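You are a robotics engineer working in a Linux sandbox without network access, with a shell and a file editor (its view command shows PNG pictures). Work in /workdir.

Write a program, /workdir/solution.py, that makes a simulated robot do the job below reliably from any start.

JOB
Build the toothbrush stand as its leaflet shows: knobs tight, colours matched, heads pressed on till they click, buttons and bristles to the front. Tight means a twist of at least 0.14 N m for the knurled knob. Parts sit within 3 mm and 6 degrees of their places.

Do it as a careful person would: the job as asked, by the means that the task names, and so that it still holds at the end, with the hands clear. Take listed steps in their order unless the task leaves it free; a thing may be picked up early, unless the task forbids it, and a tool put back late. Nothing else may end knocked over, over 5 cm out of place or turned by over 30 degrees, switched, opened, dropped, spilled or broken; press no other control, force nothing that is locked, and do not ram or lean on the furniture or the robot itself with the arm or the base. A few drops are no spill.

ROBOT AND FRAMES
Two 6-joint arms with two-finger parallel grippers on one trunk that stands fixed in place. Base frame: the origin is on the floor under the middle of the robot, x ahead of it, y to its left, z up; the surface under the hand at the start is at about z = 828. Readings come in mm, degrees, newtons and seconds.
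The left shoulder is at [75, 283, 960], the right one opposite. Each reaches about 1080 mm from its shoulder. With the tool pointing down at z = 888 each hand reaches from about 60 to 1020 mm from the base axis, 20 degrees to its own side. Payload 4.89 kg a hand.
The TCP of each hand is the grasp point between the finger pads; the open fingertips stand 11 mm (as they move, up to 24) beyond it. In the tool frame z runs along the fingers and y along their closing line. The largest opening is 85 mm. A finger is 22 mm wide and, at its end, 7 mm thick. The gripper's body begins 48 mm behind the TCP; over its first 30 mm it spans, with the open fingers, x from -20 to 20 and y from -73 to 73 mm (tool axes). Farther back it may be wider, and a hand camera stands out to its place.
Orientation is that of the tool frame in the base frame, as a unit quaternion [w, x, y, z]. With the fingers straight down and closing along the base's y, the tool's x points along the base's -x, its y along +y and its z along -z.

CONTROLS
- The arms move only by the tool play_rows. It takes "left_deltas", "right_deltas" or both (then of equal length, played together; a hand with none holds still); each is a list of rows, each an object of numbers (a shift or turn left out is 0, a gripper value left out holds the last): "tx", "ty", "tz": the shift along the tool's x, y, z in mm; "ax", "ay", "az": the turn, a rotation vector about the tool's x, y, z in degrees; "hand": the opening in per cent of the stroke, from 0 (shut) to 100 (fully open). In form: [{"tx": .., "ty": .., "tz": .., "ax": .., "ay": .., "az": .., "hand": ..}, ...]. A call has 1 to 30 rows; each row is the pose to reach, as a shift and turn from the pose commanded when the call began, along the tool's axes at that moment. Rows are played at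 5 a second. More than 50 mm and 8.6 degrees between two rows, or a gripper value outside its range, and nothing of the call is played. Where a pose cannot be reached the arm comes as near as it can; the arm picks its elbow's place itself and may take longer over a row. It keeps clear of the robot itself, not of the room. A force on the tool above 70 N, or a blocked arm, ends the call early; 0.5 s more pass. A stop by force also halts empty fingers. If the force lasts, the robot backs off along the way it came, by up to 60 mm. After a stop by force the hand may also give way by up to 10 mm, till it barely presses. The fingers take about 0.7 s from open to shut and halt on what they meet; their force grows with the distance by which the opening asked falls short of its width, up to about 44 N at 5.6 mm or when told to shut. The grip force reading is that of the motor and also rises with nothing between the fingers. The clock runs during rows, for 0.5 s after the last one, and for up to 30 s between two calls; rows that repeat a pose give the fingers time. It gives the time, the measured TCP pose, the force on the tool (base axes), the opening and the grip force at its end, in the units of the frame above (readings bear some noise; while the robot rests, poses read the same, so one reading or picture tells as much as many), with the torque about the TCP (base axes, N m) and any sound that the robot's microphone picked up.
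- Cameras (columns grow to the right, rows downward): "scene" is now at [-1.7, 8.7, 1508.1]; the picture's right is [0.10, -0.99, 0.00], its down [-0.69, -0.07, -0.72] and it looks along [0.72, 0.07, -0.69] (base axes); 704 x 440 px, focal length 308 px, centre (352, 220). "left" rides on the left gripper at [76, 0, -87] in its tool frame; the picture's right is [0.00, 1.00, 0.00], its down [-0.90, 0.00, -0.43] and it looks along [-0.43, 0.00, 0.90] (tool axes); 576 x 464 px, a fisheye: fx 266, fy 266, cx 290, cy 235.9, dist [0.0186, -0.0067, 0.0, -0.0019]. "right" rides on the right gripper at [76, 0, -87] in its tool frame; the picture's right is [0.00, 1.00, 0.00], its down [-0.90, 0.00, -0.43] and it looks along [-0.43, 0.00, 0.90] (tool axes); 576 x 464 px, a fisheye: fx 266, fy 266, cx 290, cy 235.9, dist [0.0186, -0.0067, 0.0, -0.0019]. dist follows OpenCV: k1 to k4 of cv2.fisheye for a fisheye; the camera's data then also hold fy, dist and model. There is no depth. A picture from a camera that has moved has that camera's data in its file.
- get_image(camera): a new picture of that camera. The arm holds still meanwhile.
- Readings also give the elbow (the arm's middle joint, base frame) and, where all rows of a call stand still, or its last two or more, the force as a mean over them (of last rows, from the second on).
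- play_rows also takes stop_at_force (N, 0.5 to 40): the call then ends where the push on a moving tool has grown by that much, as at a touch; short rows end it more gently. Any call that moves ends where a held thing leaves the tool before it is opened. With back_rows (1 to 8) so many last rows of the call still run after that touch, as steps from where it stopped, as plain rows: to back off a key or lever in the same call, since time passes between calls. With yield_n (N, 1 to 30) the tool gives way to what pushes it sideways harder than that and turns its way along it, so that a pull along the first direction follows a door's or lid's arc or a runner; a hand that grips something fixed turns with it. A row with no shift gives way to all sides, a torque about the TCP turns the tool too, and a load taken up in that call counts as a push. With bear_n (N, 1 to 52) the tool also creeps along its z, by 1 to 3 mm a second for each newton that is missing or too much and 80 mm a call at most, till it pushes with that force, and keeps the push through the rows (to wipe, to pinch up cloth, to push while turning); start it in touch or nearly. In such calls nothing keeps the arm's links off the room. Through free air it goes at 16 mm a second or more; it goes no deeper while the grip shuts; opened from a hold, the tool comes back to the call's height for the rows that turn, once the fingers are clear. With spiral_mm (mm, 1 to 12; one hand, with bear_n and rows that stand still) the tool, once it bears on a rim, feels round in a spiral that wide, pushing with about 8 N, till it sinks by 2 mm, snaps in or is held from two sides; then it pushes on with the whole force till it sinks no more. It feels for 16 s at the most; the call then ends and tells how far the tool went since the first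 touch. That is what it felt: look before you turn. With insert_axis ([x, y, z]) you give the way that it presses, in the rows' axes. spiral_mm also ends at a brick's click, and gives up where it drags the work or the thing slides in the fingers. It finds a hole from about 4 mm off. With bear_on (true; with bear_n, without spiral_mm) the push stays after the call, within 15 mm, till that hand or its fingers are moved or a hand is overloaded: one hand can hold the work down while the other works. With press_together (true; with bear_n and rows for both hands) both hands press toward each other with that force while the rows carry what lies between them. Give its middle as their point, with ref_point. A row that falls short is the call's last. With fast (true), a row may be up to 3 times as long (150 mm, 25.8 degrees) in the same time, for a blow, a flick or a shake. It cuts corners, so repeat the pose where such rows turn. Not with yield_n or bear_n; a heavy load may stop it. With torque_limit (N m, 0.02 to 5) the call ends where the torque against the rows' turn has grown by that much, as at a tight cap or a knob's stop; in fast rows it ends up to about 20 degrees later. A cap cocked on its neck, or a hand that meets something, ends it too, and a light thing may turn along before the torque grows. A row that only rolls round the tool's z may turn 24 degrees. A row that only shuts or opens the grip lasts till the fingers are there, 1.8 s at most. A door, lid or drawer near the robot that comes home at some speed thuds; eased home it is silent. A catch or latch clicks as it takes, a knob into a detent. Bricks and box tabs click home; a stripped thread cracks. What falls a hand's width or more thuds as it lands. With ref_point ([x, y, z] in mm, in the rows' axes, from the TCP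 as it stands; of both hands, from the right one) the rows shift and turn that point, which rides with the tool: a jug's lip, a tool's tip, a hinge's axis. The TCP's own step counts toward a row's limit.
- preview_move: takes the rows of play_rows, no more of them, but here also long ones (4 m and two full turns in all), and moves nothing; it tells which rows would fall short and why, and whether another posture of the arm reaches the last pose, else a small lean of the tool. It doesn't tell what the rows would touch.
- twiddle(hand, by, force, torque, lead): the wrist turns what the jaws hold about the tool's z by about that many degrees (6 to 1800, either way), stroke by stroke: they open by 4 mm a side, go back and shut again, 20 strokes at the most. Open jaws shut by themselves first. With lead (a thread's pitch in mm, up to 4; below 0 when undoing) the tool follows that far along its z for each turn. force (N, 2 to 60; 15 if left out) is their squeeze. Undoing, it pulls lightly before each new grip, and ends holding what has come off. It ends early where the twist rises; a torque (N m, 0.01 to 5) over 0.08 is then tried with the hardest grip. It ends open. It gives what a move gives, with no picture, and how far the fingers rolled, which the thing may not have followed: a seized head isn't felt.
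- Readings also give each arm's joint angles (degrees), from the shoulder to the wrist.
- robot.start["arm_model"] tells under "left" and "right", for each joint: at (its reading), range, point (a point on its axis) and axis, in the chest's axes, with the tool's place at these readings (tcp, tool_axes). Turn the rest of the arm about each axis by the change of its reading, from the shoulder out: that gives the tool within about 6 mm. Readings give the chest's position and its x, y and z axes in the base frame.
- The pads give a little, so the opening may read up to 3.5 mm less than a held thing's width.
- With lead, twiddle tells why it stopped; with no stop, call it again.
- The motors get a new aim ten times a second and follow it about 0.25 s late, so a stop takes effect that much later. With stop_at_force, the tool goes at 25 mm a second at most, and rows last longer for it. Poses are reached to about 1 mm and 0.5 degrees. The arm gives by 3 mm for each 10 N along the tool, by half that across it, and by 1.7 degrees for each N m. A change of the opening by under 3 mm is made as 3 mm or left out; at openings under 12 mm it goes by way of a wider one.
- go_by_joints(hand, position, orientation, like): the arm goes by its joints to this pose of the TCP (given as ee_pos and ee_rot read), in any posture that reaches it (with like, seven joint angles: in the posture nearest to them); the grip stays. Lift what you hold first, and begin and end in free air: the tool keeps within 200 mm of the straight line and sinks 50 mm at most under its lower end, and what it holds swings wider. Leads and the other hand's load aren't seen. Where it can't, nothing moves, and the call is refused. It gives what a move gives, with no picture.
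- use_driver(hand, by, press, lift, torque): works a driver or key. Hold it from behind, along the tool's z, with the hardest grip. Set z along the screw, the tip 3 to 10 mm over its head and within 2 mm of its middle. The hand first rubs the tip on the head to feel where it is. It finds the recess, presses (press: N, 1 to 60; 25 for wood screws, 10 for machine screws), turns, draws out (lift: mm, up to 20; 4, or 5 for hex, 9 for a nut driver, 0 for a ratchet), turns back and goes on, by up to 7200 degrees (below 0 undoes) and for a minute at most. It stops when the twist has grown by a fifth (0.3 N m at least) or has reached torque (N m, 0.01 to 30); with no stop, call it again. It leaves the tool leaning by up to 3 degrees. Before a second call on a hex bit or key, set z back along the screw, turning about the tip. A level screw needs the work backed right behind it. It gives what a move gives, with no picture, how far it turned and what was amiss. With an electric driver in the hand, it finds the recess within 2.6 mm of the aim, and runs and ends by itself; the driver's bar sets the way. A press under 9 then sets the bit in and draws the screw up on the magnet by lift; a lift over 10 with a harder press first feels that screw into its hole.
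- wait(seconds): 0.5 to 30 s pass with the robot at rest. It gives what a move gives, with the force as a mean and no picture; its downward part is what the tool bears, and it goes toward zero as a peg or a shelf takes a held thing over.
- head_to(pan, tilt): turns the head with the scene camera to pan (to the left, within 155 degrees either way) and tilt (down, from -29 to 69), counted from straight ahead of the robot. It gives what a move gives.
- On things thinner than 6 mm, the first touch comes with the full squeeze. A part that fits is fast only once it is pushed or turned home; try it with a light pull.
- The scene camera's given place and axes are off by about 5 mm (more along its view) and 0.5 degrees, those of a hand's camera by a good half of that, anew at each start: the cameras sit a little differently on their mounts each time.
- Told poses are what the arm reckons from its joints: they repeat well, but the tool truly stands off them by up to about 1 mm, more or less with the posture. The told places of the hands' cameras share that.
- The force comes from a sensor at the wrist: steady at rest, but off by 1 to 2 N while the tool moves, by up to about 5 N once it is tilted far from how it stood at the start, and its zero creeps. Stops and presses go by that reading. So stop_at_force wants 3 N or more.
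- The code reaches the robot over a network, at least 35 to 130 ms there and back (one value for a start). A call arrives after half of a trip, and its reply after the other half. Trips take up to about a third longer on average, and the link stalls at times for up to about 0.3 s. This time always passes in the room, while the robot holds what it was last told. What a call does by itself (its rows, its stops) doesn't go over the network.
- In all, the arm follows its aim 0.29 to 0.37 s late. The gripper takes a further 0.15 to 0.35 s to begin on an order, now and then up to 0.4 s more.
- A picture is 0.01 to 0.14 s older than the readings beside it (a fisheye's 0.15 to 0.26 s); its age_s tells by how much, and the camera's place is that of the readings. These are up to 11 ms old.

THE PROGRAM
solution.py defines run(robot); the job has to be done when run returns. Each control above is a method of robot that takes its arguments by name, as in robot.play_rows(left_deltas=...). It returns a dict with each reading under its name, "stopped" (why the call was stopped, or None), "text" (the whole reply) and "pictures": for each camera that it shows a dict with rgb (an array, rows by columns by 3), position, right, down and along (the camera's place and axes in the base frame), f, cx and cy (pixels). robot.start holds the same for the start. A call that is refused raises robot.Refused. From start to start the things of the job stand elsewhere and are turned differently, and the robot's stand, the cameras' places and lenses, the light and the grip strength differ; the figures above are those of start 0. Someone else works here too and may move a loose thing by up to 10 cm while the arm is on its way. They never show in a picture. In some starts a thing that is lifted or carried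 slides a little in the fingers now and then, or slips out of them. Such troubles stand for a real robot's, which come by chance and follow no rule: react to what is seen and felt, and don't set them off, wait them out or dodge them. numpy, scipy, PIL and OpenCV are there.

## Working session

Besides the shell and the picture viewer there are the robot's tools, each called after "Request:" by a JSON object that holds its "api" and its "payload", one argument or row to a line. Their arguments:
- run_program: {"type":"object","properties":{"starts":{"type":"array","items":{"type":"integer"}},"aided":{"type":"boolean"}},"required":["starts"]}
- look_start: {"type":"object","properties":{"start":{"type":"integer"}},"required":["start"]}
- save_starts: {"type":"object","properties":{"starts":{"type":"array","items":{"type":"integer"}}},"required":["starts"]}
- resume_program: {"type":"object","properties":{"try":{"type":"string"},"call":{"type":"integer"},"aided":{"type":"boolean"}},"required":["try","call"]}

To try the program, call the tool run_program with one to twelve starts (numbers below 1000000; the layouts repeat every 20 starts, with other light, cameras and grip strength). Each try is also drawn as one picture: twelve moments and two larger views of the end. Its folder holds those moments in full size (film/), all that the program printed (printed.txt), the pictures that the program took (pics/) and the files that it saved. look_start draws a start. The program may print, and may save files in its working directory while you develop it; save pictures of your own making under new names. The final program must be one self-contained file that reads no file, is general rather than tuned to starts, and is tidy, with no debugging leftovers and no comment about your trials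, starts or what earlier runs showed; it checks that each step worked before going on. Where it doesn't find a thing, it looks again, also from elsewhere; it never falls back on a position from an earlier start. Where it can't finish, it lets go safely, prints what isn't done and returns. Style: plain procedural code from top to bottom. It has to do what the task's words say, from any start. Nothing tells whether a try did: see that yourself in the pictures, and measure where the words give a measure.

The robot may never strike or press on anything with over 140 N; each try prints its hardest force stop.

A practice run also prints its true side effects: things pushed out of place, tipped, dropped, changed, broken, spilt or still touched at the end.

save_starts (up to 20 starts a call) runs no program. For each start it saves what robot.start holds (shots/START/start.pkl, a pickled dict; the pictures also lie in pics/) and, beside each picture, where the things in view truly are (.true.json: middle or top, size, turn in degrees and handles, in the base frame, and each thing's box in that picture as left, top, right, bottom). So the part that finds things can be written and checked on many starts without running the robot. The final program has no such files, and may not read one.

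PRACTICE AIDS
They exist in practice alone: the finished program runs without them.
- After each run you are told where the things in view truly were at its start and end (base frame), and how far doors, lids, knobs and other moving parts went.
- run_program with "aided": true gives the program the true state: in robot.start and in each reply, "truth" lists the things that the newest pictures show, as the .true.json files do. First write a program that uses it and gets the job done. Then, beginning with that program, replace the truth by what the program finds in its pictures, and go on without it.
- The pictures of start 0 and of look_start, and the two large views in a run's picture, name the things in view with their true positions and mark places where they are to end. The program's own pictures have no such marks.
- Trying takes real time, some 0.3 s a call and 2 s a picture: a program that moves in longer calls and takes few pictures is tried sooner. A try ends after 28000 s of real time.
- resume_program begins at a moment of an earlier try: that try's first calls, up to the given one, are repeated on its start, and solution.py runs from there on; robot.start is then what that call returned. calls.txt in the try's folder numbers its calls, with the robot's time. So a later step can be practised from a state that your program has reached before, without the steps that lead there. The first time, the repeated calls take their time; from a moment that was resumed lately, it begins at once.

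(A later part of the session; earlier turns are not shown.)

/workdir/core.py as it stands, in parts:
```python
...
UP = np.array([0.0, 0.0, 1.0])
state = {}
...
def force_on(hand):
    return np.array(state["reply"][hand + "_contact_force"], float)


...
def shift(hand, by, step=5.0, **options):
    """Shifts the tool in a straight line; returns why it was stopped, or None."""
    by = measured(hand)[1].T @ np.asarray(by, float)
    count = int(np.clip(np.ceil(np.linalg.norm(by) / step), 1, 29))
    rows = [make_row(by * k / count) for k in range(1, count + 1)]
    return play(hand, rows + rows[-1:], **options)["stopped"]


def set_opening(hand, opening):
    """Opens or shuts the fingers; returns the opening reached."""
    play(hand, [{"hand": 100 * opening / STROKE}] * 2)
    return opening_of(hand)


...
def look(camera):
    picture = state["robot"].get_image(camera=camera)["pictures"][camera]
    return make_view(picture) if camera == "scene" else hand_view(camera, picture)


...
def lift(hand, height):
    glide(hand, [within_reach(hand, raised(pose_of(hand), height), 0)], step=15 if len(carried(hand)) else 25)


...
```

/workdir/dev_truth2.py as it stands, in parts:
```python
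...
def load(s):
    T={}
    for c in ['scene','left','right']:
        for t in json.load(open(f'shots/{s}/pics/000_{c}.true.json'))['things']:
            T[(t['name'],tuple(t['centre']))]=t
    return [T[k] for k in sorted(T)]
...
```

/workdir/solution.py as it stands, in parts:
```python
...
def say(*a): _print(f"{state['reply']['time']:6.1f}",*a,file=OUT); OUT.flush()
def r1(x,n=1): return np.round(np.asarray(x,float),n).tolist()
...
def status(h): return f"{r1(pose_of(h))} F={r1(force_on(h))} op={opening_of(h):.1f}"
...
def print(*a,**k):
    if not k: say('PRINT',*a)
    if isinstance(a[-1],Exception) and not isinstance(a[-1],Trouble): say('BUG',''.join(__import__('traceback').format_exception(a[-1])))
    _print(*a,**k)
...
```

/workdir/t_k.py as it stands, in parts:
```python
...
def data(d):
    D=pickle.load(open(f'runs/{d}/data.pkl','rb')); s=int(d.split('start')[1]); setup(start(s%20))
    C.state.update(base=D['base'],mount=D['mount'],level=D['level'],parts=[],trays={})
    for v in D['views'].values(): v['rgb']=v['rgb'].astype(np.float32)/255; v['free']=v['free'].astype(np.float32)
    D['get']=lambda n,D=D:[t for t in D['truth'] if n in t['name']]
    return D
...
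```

```bash
cd /workdir; cat > t_y.py <<'E'
import pickle,sys
D=pickle.load(open(f'runs/{sys.argv[1]}/data.pkl','rb'))
for n,k in enumerate(D['views']):
    if n<int(sys.argv[2]): continue
    T={t['name']:t for t in (k['truth'] or [])}
    print(n,round(k['time']),k['tag'],k['hand'],' '.join(f"{a.replace(' toothbrush','')[:14]}:{t['yaw']}/{t['tilt']}" for a,t in T.items() if any(w in a for w in('handle','head','base')) and 'tray' not in a))
E
python3 t_y.py 040_start230 55; sed -n 152,211p runs/040_start230/out.txt | cut -c1-200
```

```text
55 621 hover/insert right toothbrush sta:-90.0/0 blue brush han:-91.0/0 pink brush han:-91.0/0 green brush ha:-91.0/0 orange brush h:-91.0/0 blue brush hea:-95.0/0 pink brush hea:-95.0/0 green brush he:-95.0/0 orange brush h:-95.0/0
56 636 side_view/face_front right toothbrush sta:-90.0/0 blue brush han:-91.0/0 pink brush han:-91.0/0 green brush ha:-91.0/0 orange brush h:-91.0/0 blue brush hea:-95.0/0 pink brush hea:-95.0/0 green brush he:-95.0/0 orange brush h:-95.0/0
57 645 look_again/take left toothbrush sta:-90.0/0 blue brush han:-91.0/0 pink brush han:-91.0/0 green brush ha:-91.0/0 orange brush h:-91.0/0 blue brush hea:-95.0/0 pink brush hea:-95.0/0 green brush he:-95.0/0 orange brush h:-95.0/0
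58 664 hover/insert left toothbrush sta:-90.0/0 blue brush han:-91.0/0 pink brush han:-91.0/0 green brush ha:-91.0/0 orange brush h:-91.0/0 blue brush hea:-91.0/0 pink brush hea:-95.0/0 green brush he:-95.0/0 orange brush h:-95.0/0
59 674 advance/install left toothbrush sta:-90.0/0 blue brush han:-91.0/0 pink brush han:-91.0/0 green brush ha:-91.0/0 orange brush h:-91.0/0 blue brush hea:-90.0/1 pink brush hea:-95.0/0 green brush he:-95.0/0 orange brush h:-95.0/0
60 681 look_again/take right toothbrush sta:-90.0/0 blue brush han:-91.0/0 pink brush han:-91.0/0 green brush ha:-91.0/0 orange brush h:-91.0/0 blue brush hea:-90.0/1 pink brush hea:-95.0/0 green brush he:-95.0/0 orange brush h:-95.0/0
61 700 hover/insert right toothbrush sta:-90.0/0 blue brush han:-91.0/0 pink brush han:-91.0/0 green brush ha:-91.0/0 orange brush h:-91.0/0 blue brush hea:-90.0/1 pink brush hea:-90.0/1 green brush he:-95.0/0 orange brush h:-95.0/0
62 712 advance/install right toothbrush sta:-90.0/0 blue brush han:-91.0/0 pink brush han:-91.0/0 green brush ha:-91.0/0 orange brush h:-91.0/0 blue brush hea:-90.0/0 pink brush hea:-91.0/0 green brush he:-95.0/0 orange brush h:-95.0/0
63 716 look_again/take right toothbrush sta:-90.0/0 blue brush han:-91.0/0 pink brush han:-91.0/0 green brush ha:-91.0/0 orange brush h:-91.0/0 blue brush hea:-90.0/0 pink brush hea:-91.0/0 green brush he:-95.0/0 orange brush h:-95.0/0
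64 730 hover/insert right toothbrush sta:-90.0/0 blue brush han:-91.0/0 pink brush han:-91.0/0 green brush ha:-91.0/0 orange brush h:-91.0/0 blue brush hea:-90.0/0 pink brush hea:-91.0/0 green brush he:-91.0/0 orange brush h:-95.0/0
65 742 advance/install right toothbrush sta:-91.0/0 blue brush han:-81.0/0 pink brush han:-84.0/0 green brush ha:-93.0/0 orange brush h:-82.0/0 blue brush hea:-81.0/0 pink brush hea:-84.0/0 green brush he:-95.0/0 orange brush h:-95.0/0
66 747 look_again/take right toothbrush sta:-91.0/0 blue brush han:-81.0/0 pink brush han:-84.0/0 green brush ha:-93.0/0 orange brush h:-82.0/0 blue brush hea:-81.0/0 pink brush hea:-84.0/0 green brush he:-95.0/0 orange brush h:-95.0/0
67 763 hover/insert right toothbrush sta:-91.0/0 blue brush han:-81.0/0 pink brush han:-84.0/0 green brush ha:-93.0/0 orange brush h:-82.0/0 blue brush hea:-81.0/0 pink brush hea:-84.0/0 green brush he:-95.0/0 orange brush h:-91.0/1
68 773 advance/install right toothbrush sta:-91.0/0 blue brush han:-81.0/0 pink brush han:-84.0/0 green brush ha:-93.0/0 orange brush h:-81.0/0 blue brush hea:-81.0/0 pink brush hea:-84.0/0 green brush he:-95.0/0 orange brush h:-91.0/0
69 781 look_again/take left toothbrush sta:-91.0/0 blue brush han:-81.0/0 pink brush han:-84.0/0 green brush ha:-93.0/0 orange brush h:-81.0/0 blue brush hea:-81.0/0 pink brush hea:-84.0/0 green brush he:-95.0/0 orange brush h:-91.0/0
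70 800 hover/insert left toothbrush sta:-91.0/0 blue brush han:-81.0/0 pink brush han:-84.0/0 green brush ha:-93.0/0 orange brush h:-81.0/0 blue brush hea:-81.0/0 pink brush hea:-84.0/0 green brush he:-95.0/0 orange brush h:-91.0/0
71 807 advance/install left toothbrush sta:-91.0/0 blue brush han:-81.0/0 pink brush han:-84.0/0 green brush ha:-93.0/0 orange brush h:-81.0/0 blue brush hea:-81.0/0 pink brush hea:-84.0/0 green brush he:-95.0/0 orange brush h:-91.0/0
72 811 look_around/locate_stand left toothbrush sta:-91.0/0 blue brush han:-81.0/0 pink brush han:-84.0/0 green brush ha:-93.0/0 orange brush h:-81.0/0 blue brush hea:-81.0/0 pink brush hea:-84.0/0 green brush he:-95.0/0 orange brush h:-91.0/0
 636.5 INSTALL blue head -67.5 cpu 22
 636.5  plan ('left', [672.0, -222.0, 888.0, -5.0, -10.0], -1, [697.0, 191.0, 993.0], 0)
 645.4  find blue head True [670.9, -221.4, 831.8] err [-0.1, -0.4, -0.2] yaw 0.4 lean 0.0/0 0.91(52) 0.91(52) 0.12(7) v57
 650.5  took True [671.0, -220.8, 888.0, -4.5, -10.5] F=[0.7, 0.7, 0.9] op=12.9
 663.5  stand True [697.1, 123.5, 850.3] -90.62 0.44(82)
 663.5  grip [10.6, -0.5, 55.6] err [-0.4, -0.8, -0.9] yaw -0.1 lean 0.1/0 0.70(40) v58
 663.5  aim [0.0, -0.5, -0.0] 0.80(61)
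 664.9  poise miss [0.2, -0.1, -0.3] [697.8, 191.0, 1060.2, -0.5, -10.6] F=[0.2, 1.5, 0.1] op=12.9
 666.4  down 4 N left 2.7 [697.5, 190.9, 1049.6, -0.5, -10.6] F=[0.7, 1.2, 1.4] op=12.9
 669.6     > play_rows ['heard: snap']
 671.0  pressed [698.5, 190.4, 1036.0, -0.5, -11.0] F=[0.4, 1.5, 3.5] op=12.9
 674.5  inspect blue head True True [-0.9, -0.6, -13.0] err [-0.1, -0.6, 0.3] yaw -0.6 lean 0.0/1 z -13.9 0.89(51) v59
 674.5 INSTALL pink head -22.5 cpu 24
 674.5  plan ('right', [662.0, -345.0, 888.0, -5.0, -10.0], -1, [697.0, 146.0, 993.0], 0)
 681.4  find pink head True [660.4, -345.6, 831.8] err [-0.6, -0.6, -0.2] yaw 0.4 lean 0.0/0 0.93(53) 0.93(53) 0.14(8) v60
 686.6  took True [660.4, -345.5, 887.6, -4.9, -10.4] F=[-1.3, 1.2, -0.1] op=12.9
 700.0  stand True [696.7, 122.9, 850.3] -90.78 0.44(83)
 700.0  grip [10.0, -0.4, 54.4] err [0.1, -1.0, 0.6] yaw 0.1 lean 0.6/1 0.77(44) v61
 700.0  aim [0.2, -0.6, -0.0] 0.83(63)
 701.4  poise miss [-0.1, 0.5, 1.0] [697.2, 145.1, 1057.6, -1.3, -10.6] F=[-0.7, 0.6, 0.2] op=12.9
 703.1  down 4 N left 3.0 [696.8, 145.3, 1048.6, -1.2, -10.4] F=[-0.8, 0.9, -0.8] op=12.9
 706.2     > play_rows ['heard: snap']
 707.5  pressed [697.3, 145.6, 1035.5, -1.3, -10.8] F=[-0.9, 1.5, 5.2] op=12.9
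 711.5  inspect pink head True True [-0.7, -0.4, -13.0] err [0.3, -1.0, 0.3] yaw 0.2 lean 0.0/0 z -13.7 0.86(49) v62
 711.5 INSTALL green head 22.5 cpu 26
 711.5  plan ('right', [677.0, -160.0, 888.0, -5.0, 0.0], -1, [696.0, 100.0, 993.0], 0)
 715.6  find green head True [675.9, -159.9, 831.8] err [-0.1, -0.9, -0.2] yaw 0.4 lean 0.0/0 0.81(46) 0.81(46) 0.14(8) v63
 720.7  took True [675.9, -159.4, 887.9, -4.5, 0.1] F=[-1.6, 0.5, 0.8] op=12.9
 730.2  stand True [696.8, 123.0, 850.3] -90.91 0.49(92)
 730.2  grip [-0.1, -0.9, 56.2] err [0.0, -0.8, -0.3] yaw -0.0 lean 0.2/0 0.58(33) v64
 730.2  aim [0.2, -0.5, -0.0] 0.82(62)
 732.7  poise miss [0.0, -0.2, 0.3] [696.3, 101.2, 1059.2, -0.9, -0.2] F=[-0.8, 1.0, -0.2] op=12.9
 734.2  down 4 N left 3.0 [696.1, 101.5, 1049.5, -0.9, -0.2] F=[-0.6, 0.6, 0.5] op=12.9
 737.3     > play_rows ['heard: snap']
 738.7  pressed [696.4, 102.0, 1032.2, -0.9, -0.3] F=[-0.4, 0.9, 2.7] op=13.1
 742.2  inspect green head True True [0.6, 0.2, -13.0] err [-0.9, -1.3, 0.3] yaw 4.1 lean 0.0/0 z -11.7 0.86(49) v65
 742.2 INSTALL orange head 67.5 cpu 28
 742.2  plan ('right', [667.0, -284.0, 888.0, -5.0, 0.0], -1, [696.0, 55.0, 993.0], 0)
 746.7  find orange head True [665.4, -283.5, 831.8] err [-0.6, -0.5, -0.2] yaw 0.4 lean 0.0/0 0.82(47) 0.82(47) v66
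 752.0  took True [665.7, -283.5, 887.9, -4.6, -0.3] F=[-0.4, 0.5, 0.2] op=12.9
 763.1  stand True [698.7, 122.7, 850.3] -90.83 0.45(84)
 763.1  grip [0.7, -0.5, 56.3] err [-0.5, -1.4, -0.6] yaw 0.3 lean 0.3/1 0.70(40) v67
 763.1  aim [1.0, 0.1, -0.0] 0.79(60)
 764.5  poise miss [-0.2, 0.4, 0.3] [699.2, 55.5, 1059.3, -0.7, -0.5] F=[-1.0, 0.2, 0.3] op=12.9
 766.2  down 4 N left 2.6 [698.9, 55.9, 1049.2, -0.7, -0.5] F=[-1.1, 0.4, 0.8] op=12.9
 768.0     > play_rows ['heard: snap']
 769.2  pressed [699.0, 55.2, 1036.6, -0.7, -0.5] F=[-0.9, 0.5, 2.7] op=12.9
 772.9  inspect orange head True True [-0.5, -0.3, -13.0] err [1.3, -1.0, -0.7] yaw 0.2 lean 0.0/0 z -13.0 0.75(43) v68
 772.9 INSTALL beaker 159.0 cpu 29
 772.9  plan ('left', [680.0, 310.0, 905.0, 30.0, 0.0], 60, [696.0, -36.0, 850.0], 0)
 780.9  find beaker True [679.6, 310.9, 831.8] err [0.6, -1.1, 0.3] yaw -130.0 lean 0.0/0 0.89(80) v69
 786.6  took True [679.7, 311.2, 905.6, 29.9, 0.2] F=[1.0, 1.3, 0.6] op=55.9
 800.4  stand False [698.7, 122.7, 850.3] -90.83 0.40(30)
 800.4  grip [0.0, -0.3, 73.2] err [-0.4, -0.6, -0.0] yaw -129.9 lean 0.5/0 0.95(37) 0.95(37) 0.95(37) 0.23(10) 0.09(4) 0.97(38) v70
 801.8  poise miss [-0.3, -0.5, -0.9] [696.6, -34.8, 932.4, 60.0, 0.5] F=[0.7, 1.2, -0.3] op=55.9
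 803.4  down 4 N left 3.1 [697.5, -34.5, 923.6, 60.0, 0.4] F=[0.5, 1.2, 0.8] op=55.9
 811.0  stand True [698.9, 123.1, 850.3] -90.59 0.48(90) 0.48(91)
 811.0  inspect beaker True True [0.9, 1.1, 0.0] err [0.7, -0.4, 0.8] yaw -161.6 lean 1.1/0 z -0.1 0.77(141) v72
 814.7 PRINT The stand is built.
 814.7 END
```

```bash
cd /workdir; awk '$0 ~ /(70[0-9]|73[0-9]|74[0-2])\./' runs/040_start230/calls.txt | cut -c1-260 | head -40; head -3 runs/040_start230/calls.txt; cat runs/040_start230/printed.txt | head; cat src/c_move.py
```

```text
308 700.0 s play_rows
309 700.1 s get_image
310 701.4 s play_rows
311 703.1 s play_rows
312 704.8 s play_rows
313 706.2 s play_rows
314 707.5 s play_rows
315 709.5 s play_rows
323 730.2 s play_rows
324 730.3 s get_image
325 731.5 s play_rows
326 732.7 s play_rows
327 734.2 s play_rows
328 736.0 s play_rows
329 737.3 s play_rows
330 738.7 s play_rows
331 740.2 s play_rows
332 742.2 s play_rows
333 742.3 s get_image
1 2.3 s play_rows
2 5.5 s play_rows
3 5.6 s get_image
The stand is built.

# ---------------------------------------------------------------- moving

def call(name, **arguments):
    try:
        state["reply"] = getattr(state["robot"], name)(**arguments)
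    except state["robot"].Refused as refusal:
        raise Trouble("the robot refused: %s" % refusal)
    if re.search("heard:.*(snap|click)", state["reply"]["text"]):
        state["clicked"] = True
    return state["reply"]


def measured(hand):
    """The TCP's place and the tool's axes, as last read."""
    reply = state["reply"]
    w, x, y, z = reply[hand + "_ee_rot"]
    return np.array(reply[hand + "_ee_pos"], float), Rotation.from_quat([x, y, z, w]).as_matrix()


def pose_of(hand):
    place, axes = measured(hand)
    joints = state["reply"][hand + "_joint angles"]
    rough = (joints[6] - joints[0]) * SIDE[hand]
    yaw = rough + wrap(np.degrees(np.arctan2(-axes[0, 1], axes[1, 1])) - rough)
    return make_pose(place, yaw, np.degrees(np.arctan2(-axes[:, 2] @ heading(yaw), -axes[2, 2])))


def opening_of(hand):
    return float(np.clip(state["reply"][hand + "_opening"], 0, STROKE))


def force_on(hand):
    return np.array(state["reply"][hand + "_contact_force"], float)


def make_row(shift, turn=(0, 0, 0)):
    return dict(zip(("tx", "ty", "tz", "ax", "ay", "az"), map(float, np.r_[shift, turn])))


def play(hand, rows, **options):
    return call("play_rows", **{hand + "_deltas": rows}, **options)


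def play_poses(hand, poses, opening=None, **options):
    """Plays the poses as rows; returns why the arm was stopped, or None."""
    for first in range(0, len(poses), 30):
        place, axes = measured(hand)
        rows = [make_row(axes.T @ (pose[:3] - place),
                         Rotation.from_matrix(axes.T @ tool_axes(pose)).as_rotvec(degrees=True))
                for pose in poses[first:first + 30]]
        if opening is not None:
            rows[0]["hand"] = 100 * opening / STROKE
        if play(hand, rows, **options)["stopped"]:
            return state["reply"]["stopped"]
    return None


def spaced(waypoints, step, turn=8.0):
    """Poses along the waypoints, at most a step or a turn apart."""
    waypoints = np.array(waypoints)
    legs = np.diff(waypoints, axis=0)
    lengths = np.maximum(np.linalg.norm(legs[:, :3], axis=1) / step, np.linalg.norm(legs[:, 3:], axis=1) / turn)
    poses = []
    for start, leg, length in zip(waypoints, legs, lengths):
        count = int(np.ceil(length))
        poses += [start + leg * k / count for k in range(1, count + 1)]
    return poses or [waypoints[-1]]


def glide(hand, waypoints, opening=None, step=35.0, **options):
    """Moves through the waypoints and comes to rest."""
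    start = pose_of(hand)
    poses = [start] + spaced([start] + list(waypoints), step)
    if len(poses) > 3:
        poses[1:-1] = [0.7 * poses[0] + 0.3 * poses[1]] + poses[1:-1] + [0.3 * poses[-2] + 0.7 * poses[-1]]
    stopped = play_poses(hand, poses[1:] + poses[-1:], opening, **options)
    if stopped:
        raise Trouble("the %s hand was stopped: %s" % (hand, stopped))


def shift(hand, by, step=5.0, **options):
    """Shifts the tool in a straight line; returns why it was stopped, or None."""
    by = measured(hand)[1].T @ np.asarray(by, float)
    count = int(np.clip(np.ceil(np.linalg.norm(by) / step), 1, 29))
    rows = [make_row(by * k / count) for k in range(1, count + 1)]
    return play(hand, rows + rows[-1:], **options)["stopped"]


def set_opening(hand, opening):
    """Opens or shuts the fingers; returns the opening reached."""
    play(hand, [{"hand": 100 * opening / STROKE}] * 2)
    return opening_of(hand)


def carried(hand):
    """Balls that cover what the hand holds."""
    return np.concatenate([np.zeros((0, 4))] + [load_shape(part) for part in state["parts"] if part.get("held") == hand])


def within_reach(hand, pose, spare=15.0):
    """The pose, drawn in towards the shoulder as far as the arm's reach asks."""
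    pose = pose.copy()
    inward = state["shoulder"][hand][:2] - pose[:2]
    for _ in range(30):
        if arm_shape(hand, pose)[0] >= spare:
            break
        pose[:2] += 10 * inward / np.linalg.norm(inward)
    return pose


def low_ways(hand, start, goal, balls, blocks):
    """Ways on which a load stays low and over flat ground, so that a fall does little harm; the best comes first."""
    blocks = np.r_[blocks, [block((state["edge"] + BARE_DEPTH + 100, 0, state["table"]), (100, 900, 60))]]
    tracks, ways = [[goal]], []
    for lane in (start[0], goal[0], *(state["edge"] + np.arange(50, 236, 30))):
        tracks.append([np.r_[lane, start[1:]], np.r_[lane, goal[1:]], goal])
    for track in tracks:
        poses = np.array([start] + spaced([start] + track, CARRY_STEP))
        poses[:, 2] = lowest = min(start[2], goal[2])
        poses[[0, -1], 2] = start[2], goal[2]
        for pose in poses[1:-1]:
            while pose[2] < lowest + 220:
                lacking = 22 - clearance(hand, pose, balls, blocks)[1]
                if lacking <= 0:
                    break
                pose[2] += max(6, lacking)
        heights = np.minimum(np.maximum.accumulate(poses[:, 2]), np.maximum.accumulate(poses[::-1, 2])[::-1])
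        poses[:, 2] = maximum_filter1d(heights, 3)
        uneven = room_at(poses[:, :3] * (1, 1, 0) + UP * state["table"], blocks) < 18
        risk = poses[:, 2] - lowest + 30 + 2 * np.maximum(state["edge"] + 80 - poses[:, 0], 0) + 100 * uneven
        ways.append((risk.sum(), list(poses) + [goal]))
    return [way for _, way in sorted(ways, key=lambda way: way[0])]


def travel(hand, goal, opening=None):
    """Goes to the goal by a way that keeps arm, gripper and load clear of everything known."""
    start, blocks = pose_of(hand), obstacles()
    load = carried(hand)
    balls = np.r_[gripper_shape(opening_of(hand)), load]
    if opening is not None and abs(opening - opening_of(hand)) > 3:
        balls = np.r_[balls, gripper_shape(opening)]
    ends = [clearance(hand, pose, balls, blocks) for pose in (start, goal)]
    if ends[1][0] < -12:
        raise Trouble("the %s hand cannot reach there" % hand)
    least_spare = min(0.0, ends[0][0], ends[1][0]) - 1
    ways, detours = low_ways(hand, start, goal, balls, blocks) if len(load) else [[goal]], []
    margin, step = (16.0, CARRY_STEP) if len(load) else (25.0, 45.0)
    for height in max(start[2], goal[2]) + np.array([0, 25, 50, 80, 120, 160, 220]):
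        above = [within_reach(hand, raised(pose, height - pose[2]), 3) for pose in (start, goal)]
        middle = (above[0] + above[1]) / 2
        middle[:2] += 0.2 * (state["shoulder"][hand][:2] * (1, 0) - middle[:2])
        ways.append(above + [goal])
        (detours if len(load) else ways).append([above[0], middle, above[1], goal])  # it may leave the counter
        detours.append([above[0], *(np.array(above) * (1, 1, 1, 1, 0)), above[1], goal])  # it turns untilted
    best = (-np.inf, None)
    for way in ways + detours:
        worst = np.inf
        for pose in spaced([start] + way, 16, 8):
            spare, gap = clearance(hand, pose, balls, blocks)
            wanted = min([margin] + [end[1] + 0.15 * np.linalg.norm(pose[:3] - at[:3])
                                     for end, at in zip(ends, (start, goal))])
            worst = min(worst, gap - wanted, -100 if spare < least_spare else np.inf)
            if worst <= best[0]:
                break
        if worst > best[0]:
            best = (worst, way)
        if best[0] > -1:
            break
    if best[0] < -18:
        raise Trouble("no clear way for the %s hand" % hand)
    glide(hand, best[1], opening, step)
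```

```bash
cd /workdir; cat > t_z.py <<'E'
import pickle,sys,glob,numpy as np
# changes of seated handles' yaw between successive views
for d in sorted(sum([glob.glob(f'runs/{p}_start*') for p in sys.argv[1:]],[])):
    try: D=pickle.load(open(d+'/data.pkl','rb'))
    except Exception: continue
    last={}; out=[]
    for n,k in enumerate(D['views']):
        T={t['name']:t for t in (k['truth'] or [])}
        base=[t for a,t in T.items() if 'stand base' in a or a.startswith('toothbrush sta')]
        ch=[]
        for a,t in T.items():
            if 'handle' in a and 'tray' not in a and abs(t['centre'][2]-925)<2.5:
                if a in last and abs((t['yaw']-last[a]+180)%360-180)>=2: ch.append(f"{a.split()[0]}{(t['yaw']-last[a]+180)%360-180:+.0f}")
                last[a]=t['yaw']
            elif a in last: del last[a]
        if ch:
            p=k['parts'][k['part']]
            out.append(f"v{n} t{k['time']:.0f} {k['tag']} [{p.get('colour','')} {p['kind']}] {' '.join(ch)}")
    if out: print(d.split('/')[1],' | '.join(out))
E
python3 t_z.py 02? 03? 040
```

```text
023_start95 v52 t375 front_view/face_front [pink handle] pink+6 | v61 t455 front_view/face_front [green handle] green-115 | v62 t480 front_view/face_front [green handle] green-5
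023_start98 v63 t472 front_view/face_front [pink handle] pink+65
024_start105 v48 t564 side_view/face_front [green handle] green-7
030_start151 v111 t1036 side_view/face_front [blue handle] blue+9 | v117 t1126 side_view/face_front [pink handle] pink+4
032_start151 v58 t604 side_view/face_front [green handle] green-4
040_start222 v48 t511 side_view/face_front [blue handle] blue+5
040_start225 v63 t697 side_view/face_front [blue handle] blue-6
040_start230 v65 t742 advance/install [green head] blue+10 pink+7 green-2 orange+9
```

```bash
cd /workdir; cat src/z_res.py; cat build.sh; cat src/j_main.py; cat src/a_head.py; grep -h "pressed" runs/040_start*/out.txt | awk '{print $5,$8,$9,$10,$11}' | tr -d '[],' | sort -n | awk '{printf "%s(%s) ",$1,$4}'
```

```text
def build():
    D=pickle.load(open('/workdir/runs/032_start154/data.pkl','rb')); k=D['views'][43]
    state.update(mount=D['mount'],trays=D['trays'],table=D['table'],base=k['base'],parts=k['parts'],working=k['hand'],edge=505,holders=[])
    p=state['parts'][k['part']]; state['DEVPART']=k['part']
    find_standing([dict(q,rgb=cv2.imdecode(q['png'],1).astype(np.float32)/255,free=np.ones((464,576),np.float32)) for q in D['views'][39:44]],p,middle_of(p),25)
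    hook('set_opening',lambda r,h,by,**k:(look(h),say('  opening',r1(by),r,status(h),[(t['centre'],t['tilt']) for t in state['LT'] if 'plate' in t['name']])))
    hook('lift',lambda r,h,by,**k:(look(h),say('  lift',r1(by),r,status(h),[(t['centre'],t['tilt']) for t in state['LT'] if 'plate' in t['name']])))
    p['lost']=False; p['fallen']=True
    install(p,0.0)
def withdraw(): pass
#!/bin/bash
# build.sh FILES... : joins the parts into solution.py
cd /workdir/src; cat [a-y]_*.py > ../core.py; cat ../core.py "$@" > ../solution.py; python3 -m py_compile ../solution.py


# ---------------------------------------------------------------- the job

def begin(robot):
    state.clear()
    start, hands = robot.start, ("left", "right")
    parts = [{"kind": kind} for kind in ("spacer", "spacer", "plate", "knob", "knob")]
    parts += [{"kind": kind, "colour": colour} for kind in ("handle", "head") for colour in COLOURS]
    state.update(robot=robot, reply=start, parts=parts + [{"kind": "beaker"}], shapes={}, trays={}, holders=[], busy=[],
                 table=828.0, working=None, mount={hand: np.zeros(6) for hand in hands},
                 shoulder={hand: np.add(start["chest position"], start["arm_model"][hand]["point"][0]) for hand in hands})


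def awkwardness(part):
    """Orders like parts: the one that is easier to get at is taken first."""
    if part["lost"]:
        return np.inf
    blocks, balls = obstacles([part]), gripper_shape(wide(part))
    room = max((clearance("left", pose, balls, blocks)[1] for pose, _ in grasps(part) if abs(pose[4]) < 5), default=0)
    return 100 * (rim_through(part) is not None) - min(room, 8) - 0.001 * part["at"][0]


def build():
    """The leaflet's steps. What rests on a part that is missing is left out."""
    survey()
    rods = sorted(RODS, key=lambda along: -on_base(along)[1])
    for kind, places in (("spacer", rods), ("plate", [0.0]), ("knob", rods)):
        for along, part in zip(places, sorted(parts_of(kind), key=awkwardness)):
            install(part, along)
            if not part.get("placed"):
                return
    discs = sorted(zip(DISCS, state["base"]["colours"]), key=lambda disc: -on_base(disc[0])[1])
    for along, colour in discs:
        install(parts_of("handle", colour=colour)[0], along)
    for along, colour in discs:
        if parts_of("handle", colour=colour, placed=True):
            install(parts_of("head", colour=colour)[0], along)
    install(parts_of("beaker")[0], RING)


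def withdraw():
    """Puts down what is still held and takes the hand out of the way."""
    for part in state["parts"]:
        if part.get("held"):
            shift(part["held"], UP * (state["table"] - in_hand(part)[2]), stop_at_force=4)
            let_go(part)
    park(state["working"])


def run(robot):
    begin(robot)
    for stage in (build, withdraw):
        try:
            stage()
        except Exception as trouble:  # whatever went wrong, the hands are to be left empty and clear
            print("Stopped:", trouble)
    missing = [name_of(part) for part in state["parts"] if not part.get("done")]
    print("Not done: " + ", ".join(missing) if missing else "The stand is built.")
"""Builds the toothbrush stand: spacers, rack plate, knobs, handles, heads, beaker.

Lengths are in mm, angles in degrees, forces in N. A pose is [x, y, z, yaw, tilt]: the tool
points down, is tilted about its closing line (towards its camera's side) and then yawed.
"""
import itertools
import re

import cv2
import numpy as np
from scipy.ndimage import maximum_filter1d
from scipy.optimize import least_squares
from scipy.spatial.transform import Rotation

# The kit. Places on the base run along it from the middle of its four discs.
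BASE_THICK = 22.5
DISCS = (-67.5, -22.5, 22.5, 67.5)
DISC_RADIUS = 18.5
RODS = (-106.0, 106.0)
ROD_HEIGHT = 74.5
RING = 159.0
PLATE_HOLE = 14.2
TRAY_FLOOR = 4.0
TRAY_HALF = (130.0, 100.0)
TRAY_RIM = 18.0
BARE_DEPTH = 265.0  # from the counter's edge; other things stand behind that
LEAFLET_LEAN = 33.0
LABEL_HALF_ANGLE = 20.0
BUTTON_AT, BUTTON_RADIUS = (0.0, -13.5, 92.0), 3.2
BRUSH_AT, BRUSH_SIZE = (0.0, 1.5, 61.0), (6.3, 12.5)
SIZE = {  # radius and height
    "spacer": (7.5, 55.0), "knob": (11.0, 18.0), "beaker": (28.0, 85.0),
    "handle": (13.0, 150.0), "head": (6.8, 68.0), "plate": (24.0, 8.0),
}
PROFILE = {  # heights and radii of the coloured bodies
    "handle": ((0, 13.0), (108, 13.0), (129, 9.6)),
    "head": ((0, 6.5), (14, 7.0), (30, 4.9), (42, 3.5), (50, 3.1)),
    "beaker": ((0, 28.0), (85, 28.0)),
}
SEAT = {  # how high a part's foot is set above the base, and how far above that it meets its rod, hole or ring
    "spacer": (0.0, 74.5), "plate": (55.0, 19.5), "knob": (68.5, 6.0),
    "handle": (0.0, 63.0), "head": (143.0, 7.0), "beaker": (0.0, 5.0),
}
GRASP = {  # the height at which a part is taken, how far beyond the TCP that lies, and its width there
    "spacer": (42.0, 5.0, 16.0), "plate": (10.0, 12.5, 48.0), "knob": (12.0, 15.0, 22.0),
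    "handle": (103.0, 5.0, 26.0), "head": (55.0, 1.0, 13.0), "beaker": (68.0, 5.0, 56.0),
}
WEB_GRASP = (2.5, 24.5, 17.0)  # the same for the plate, taken with a finger in each of its middle holes
FALLEN_GRASPS = {  # the heights at which a lying part may be taken, the best first
    "spacer": (42, 30, 52, 13, 3), "knob": (17, 9, 1), "handle": (103, 80, 55, 30, 8),
    "head": (19,), "beaker": (68, 45, 17, 82, 3),
}
TRAVEL = {"head": 13.0, "knob": 5.5}  # how much farther a seated part is pressed or screwed
HOLDERS = {"handle": (17.5, 22.0), "head": (2.5, 16.0)}  # radius and height of what holds them in their tray
COLOURS = ("blue", "pink", "green", "orange")
HUES = {  # middle hue, its tolerance, least saturation, and how far glare may shift the hue
    "blue": (225, 25, 0.40, 0), "pink": (340, 24, 0.16, -22), "green": (112, 40, 0.28, 0),
    "orange": (20, 14, 0.70, 10), "teal": (174, 18, 0.35, 0), "bristle": (200, 13, 0.35, 0),
    "bamboo": (42, 10, 0.33, 12), "wood": (25, 10, 0.22, 29), "warm": (35, 19, 0.33, 10),
}

# The robot.
UPPER_ARM, FOREARM, ARM_OFFSET, WRIST, TOOL = 425.0, 392.2, 134.0, 100.0, 242.0
STROKE = 85.0
CARRY_STEP = 20.0
CAMERA = np.array([76.0, 0.0, -87.0])
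SIDE = {"left": 1, "right": -1}
UP = np.array([0.0, 0.0, 1.0])

state = {}


class Trouble(Exception):
    """A step did not work."""


# ---------------------------------------------------------------- geometry

def heading(angle):
    return np.array([np.cos(np.radians(angle)), np.sin(np.radians(angle)), 0.0])


def wrap(angle):
    return (angle + 180.0) % 360.0 - 180.0


def bearing(vector):
    return np.degrees(np.arctan2(vector[1], vector[0]))


def unit(vectors):
    return vectors / (np.linalg.norm(vectors, axis=-1, keepdims=True) + 1e-9)


def yaw_axes(yaw):
    return np.stack([heading(yaw), heading(yaw + 90), UP], 1)


def lying_axes(direction):
    return np.stack([heading(direction + 90), UP, heading(direction)], 1)


def tool_axes(pose):
    c, s = np.cos(np.radians(pose[4])), np.sin(np.radians(pose[4]))
    return yaw_axes(pose[3]) @ np.array([[-c, 0, -s], [0, 1, 0], [s, 0, -c]])


def make_pose(point, yaw, tilt=0.0):
    return np.array([point[0], point[1], point[2], yaw, tilt], float)


def raised(pose, height):
    return pose + np.array([0, 0, height, 0, 0])


def upright(part):
    return part["axes"][2, 2] > 0.95


def middle_of(part):
    return part["at"] + part["axes"][:, 2] * SIZE[part["kind"]][1] / 2


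def turn_over(part):
    part.update(at=2 * middle_of(part) - part["at"], axes=part["axes"] * (1, -1, -1))


def yaw_of(part):
    return bearing(part["axes"][:, 0])


def name_of(part):
    return " ".join(filter(None, (part.get("colour"), part["kind"])))


def on_base(along, height=0.0, across=0.0):
    """A point given in the frame of the stand's base; across is positive towards its back."""
    base = state["base"]
    return base["at"] + yaw_axes(base["yaw"]) @ np.array([along, across, height])

1032.2(2.7) 1033.0(0.2) 1033.7(4.0) 1033.7(2.7) 1033.8(0.9) 1033.9(2.7) 1033.9(4.0) 1034.3(4.4) 1034.5(3.0) 1034.9(3.9) 1035.0(5.2) 1035.3(3.5) 1035.3(3.0) 1035.3(4.3) 1035.3(4.6) 1035.3(1.9) 1035.4(5.0) 1035.4(5.7) 1035.5(3.3) 1035.5(5.2) 1035.5(2.0) 1035.5(3.0) 1035.6(2.5) 1035.7(4.0) 1035.7(0.9) 1035.8(3.6) 1035.9(3.6) 1035.9(7.1) 1036.0(2.8) 1036.0(3.5) 1036.1(3.3) 1036.1(2.0) 1036.2(3.1) 1036.2(2.1) 1036.3(0.5) 1036.3(2.9) 1036.4(4.7) 1036.5(2.6) 1036.5(5.3) 1036.6(2.7) 1036.6(3.3) 1036.7(2.5) 1036.7(2.4) 1036.8(1.9) 1036.9(4.2) 1037.0(2.6) 1037.1(3.3) 1037.2(2.1) 
```

```bash
cd /workdir; cat > src/z_res.py <<'E'
def tt(h):
    look(h); T={t['name']:t for t in state['LT']}
    return ' '.join(f"{a[:3]}{a[-4:]}:{r1(t['centre'])},{t['yaw']}/{t['tilt']}" for a,t in T.items() if any(w in a for w in('handle','green','base')) and 'tray' not in a)
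def build():
    h='right'; state['working']=h
    say(status(h),tt(h))
    for push in (21,7):
        shift(h,-UP*push,step=6); say(push,status(h),state['reply'][h+'_ft_torque'],tt(h))
    shift(h, UP * 0.5 * max(force_on(h)[2], 0), step=8); say(status(h),tt(h))
    set_opening(h,30); say(status(h),tt(h))
    lift(h,40); say(status(h),tt(h))
def withdraw(): pass
E
./build.sh dev.txt z_res.py
```

```text
(no output)
```

Request:
{"api": "resume_program", "payload": {
  "try": "040_start230",
  "call": 327,
  "aided": true
}}

```text
start 230: the program ran to its end; ended at 743 s after 11 calls; force stops 0; side effects: none; picture: runs/041_start230/film.png
truly, at the start (base frame, mm): toothbrush stand base middle [697.0, 88.0, 876.0], turned -90.0 degrees; spacer tube middle [624.0, 465.0, 859.0], turned -120.0 degrees; spacer tube middle [716.0, 520.0, 859.0], turned 86.0 degrees; bamboo rack plate middle [775.0, 403.0, 850.0], turned -90.0 degrees; rinsing beaker middle [679.0, 312.0, 874.0], turned 40.0 degrees; blue brush handle middle [762.0, -291.0, 907.0], turned -95.0 degrees; pink brush handle middle [773.0, -167.0, 907.0], turned -95.0 degrees; green brush handle middle [757.0, -353.0, 907.0], turned -95.0 degrees; orange brush handle middle [768.0, -229.0, 907.0], turned -95.0 degrees; knurled knob middle [655.0, 432.0, 841.0], turned -90.0 degrees; knurled knob middle [710.0, 433.0, 841.0], turned -90.0 degrees; blue brush head middle [671.0, -221.0, 866.0], turned -95.0 degrees; pink brush head middle [661.0, -345.0, 866.0], turned -95.0 degrees; green brush head middle [676.0, -159.0, 866.0], turned -95.0 degrees; orange brush head middle [666.0, -283.0, 866.0], turned -95.0 degrees; toothbrush tray middle [715.0, -256.0, 841.0],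 turned -95.0 degrees
truly, at the end (base frame, mm): toothbrush stand base middle [697.0, 88.0, 876.0], turned -90.0 degrees; spacer tube middle [698.0, 230.0, 877.0], turned -121.0 degrees; spacer tube middle [696.0, 19.0, 877.0], turned 29.0 degrees; bamboo rack plate middle [697.0, 124.0, 909.0], turned -91.0 degrees; rinsing beaker middle [679.0, 312.0, 874.0], turned 40.0 degrees; blue brush handle middle [698.0, 191.0, 925.0], turned -91.0 degrees; pink brush handle middle [698.0, 146.0, 925.0], turned -91.0 degrees; green brush handle middle [697.0, 101.0, 925.0], turned -91.0 degrees; orange brush handle middle [696.0, 56.0, 925.0], turned -91.0 degrees; knurled knob middle [696.0, 18.0, 922.0], turned -93.0 degrees; knurled knob middle [698.0, 230.0, 922.0], turned -89.0 degrees; blue brush head middle [697.0, 191.0, 1014.0], turned -90.0 degrees; pink brush head middle [696.0, 146.0, 1014.0], turned -91.0 degrees; green brush head middle [696.0, 101.0, 1014.0], turned -91.0 degrees; orange brush head middle [666.0, -283.0, 866.0], turned -95.0 degrees; reading glasses middle [910.0, 150.0, 849.0], turned -78.0 degrees
Not done: spacer, spacer, plate, knob, knob, blue handle, pink handle, green handle, orange handle, blue head, pink head, green head, orange head, beaker
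```

```bash
cd /workdir; cat runs/041_start230/out.txt | cut -c1-420
```

```text
 734.2 [696.2, 101.7, 1049.5, -0.9, -0.2] F=[-0.6, 0.6, 0.5] op=12.9 toobase:[697.0, 88.0, 876.0],-90.0/0 blundle:[698.0, 191.0, 925.0],-91.0/0 pinndle:[698.0, 146.0, 925.0],-91.0/0 grendle:[698.0, 102.0, 925.0],-91.0/0 orandle:[696.0, 56.0, 925.0],-91.0/0 grehead:[696.0, 102.0, 1028.0],-91.0/0
 736.2 21 [696.0, 101.5, 1041.1, -0.9, -0.6] F=[-2.4, -0.4, 22.3] op=12.9 [-0.08, -0.07, 0.01] toobase:[697.0, 88.0, 876.0],-90.0/0 blundle:[698.0, 191.0, 925.0],-91.0/0 pinndle:[698.0, 146.0, 925.0],-91.0/0 grendle:[698.0, 101.0, 925.0],-91.0/0 orandle:[696.0, 56.0, 925.0],-91.0/0 grehead:[696.0, 102.0, 1019.0],-91.0/0
 737.8     > play_rows ['heard: snap']
 737.8 7 [696.7, 101.7, 1035.6, -0.9, -0.8] F=[-1.7, 0.7, 23.4] op=12.9 [-0.08, -0.17, 0.02] toobase:[697.0, 88.0, 876.0],-90.0/0 blundle:[698.0, 191.0, 925.0],-91.0/0 pinndle:[698.0, 146.0, 925.0],-91.0/0 grendle:[698.0, 101.0, 925.0],-91.0/0 orandle:[696.0, 56.0, 925.0],-91.0/0 grehead:[696.0, 101.0, 1014.0],-91.0/1
 739.3 [696.5, 102.0, 1035.6, -0.9, -0.5] F=[-0.4, 0.4, 4.2] op=12.9 toobase:[697.0, 88.0, 876.0],-90.0/0 blundle:[698.0, 191.0, 925.0],-91.0/0 pinndle:[698.0, 146.0, 925.0],-91.0/0 grendle:[697.0, 101.0, 925.0],-91.0/0 orandle:[696.0, 56.0, 925.0],-91.0/0 grehead:[696.0, 102.0, 1014.0],-91.0/1
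 741.1 [696.5, 102.0, 1033.6, -0.9, 0.0] F=[-0.6, 0.5, 0.7] op=30.4 toobase:[697.0, 88.0, 876.0],-90.0/0 blundle:[698.0, 191.0, 925.0],-91.0/0 pinndle:[698.0, 146.0, 925.0],-91.0/0 grendle:[697.0, 101.0, 925.0],-91.0/0 orandle:[696.0, 56.0, 925.0],-91.0/0 grehead:[696.0, 101.0, 1014.0],-91.0/1
 742.7 [696.0, 102.0, 1073.7, -0.9, 0.0] F=[-0.6, 0.2, -0.5] op=30.4 toobase:[697.0, 88.0, 876.0],-90.0/0 blundle:[698.0, 191.0, 925.0],-91.0/0 pinndle:[698.0, 146.0, 925.0],-91.0/0 grendle:[697.0, 101.0, 925.0],-91.0/0 orandle:[696.0, 56.0, 925.0],-91.0/0 grehead:[696.0, 101.0, 1014.0],-91.0/1
 742.7 PRINT Not done: spacer, spacer, plate, knob, knob, blue handle, pink handle, green handle, orange handle, blue head, pink head, green head, orange head, beaker
 742.7 END
```

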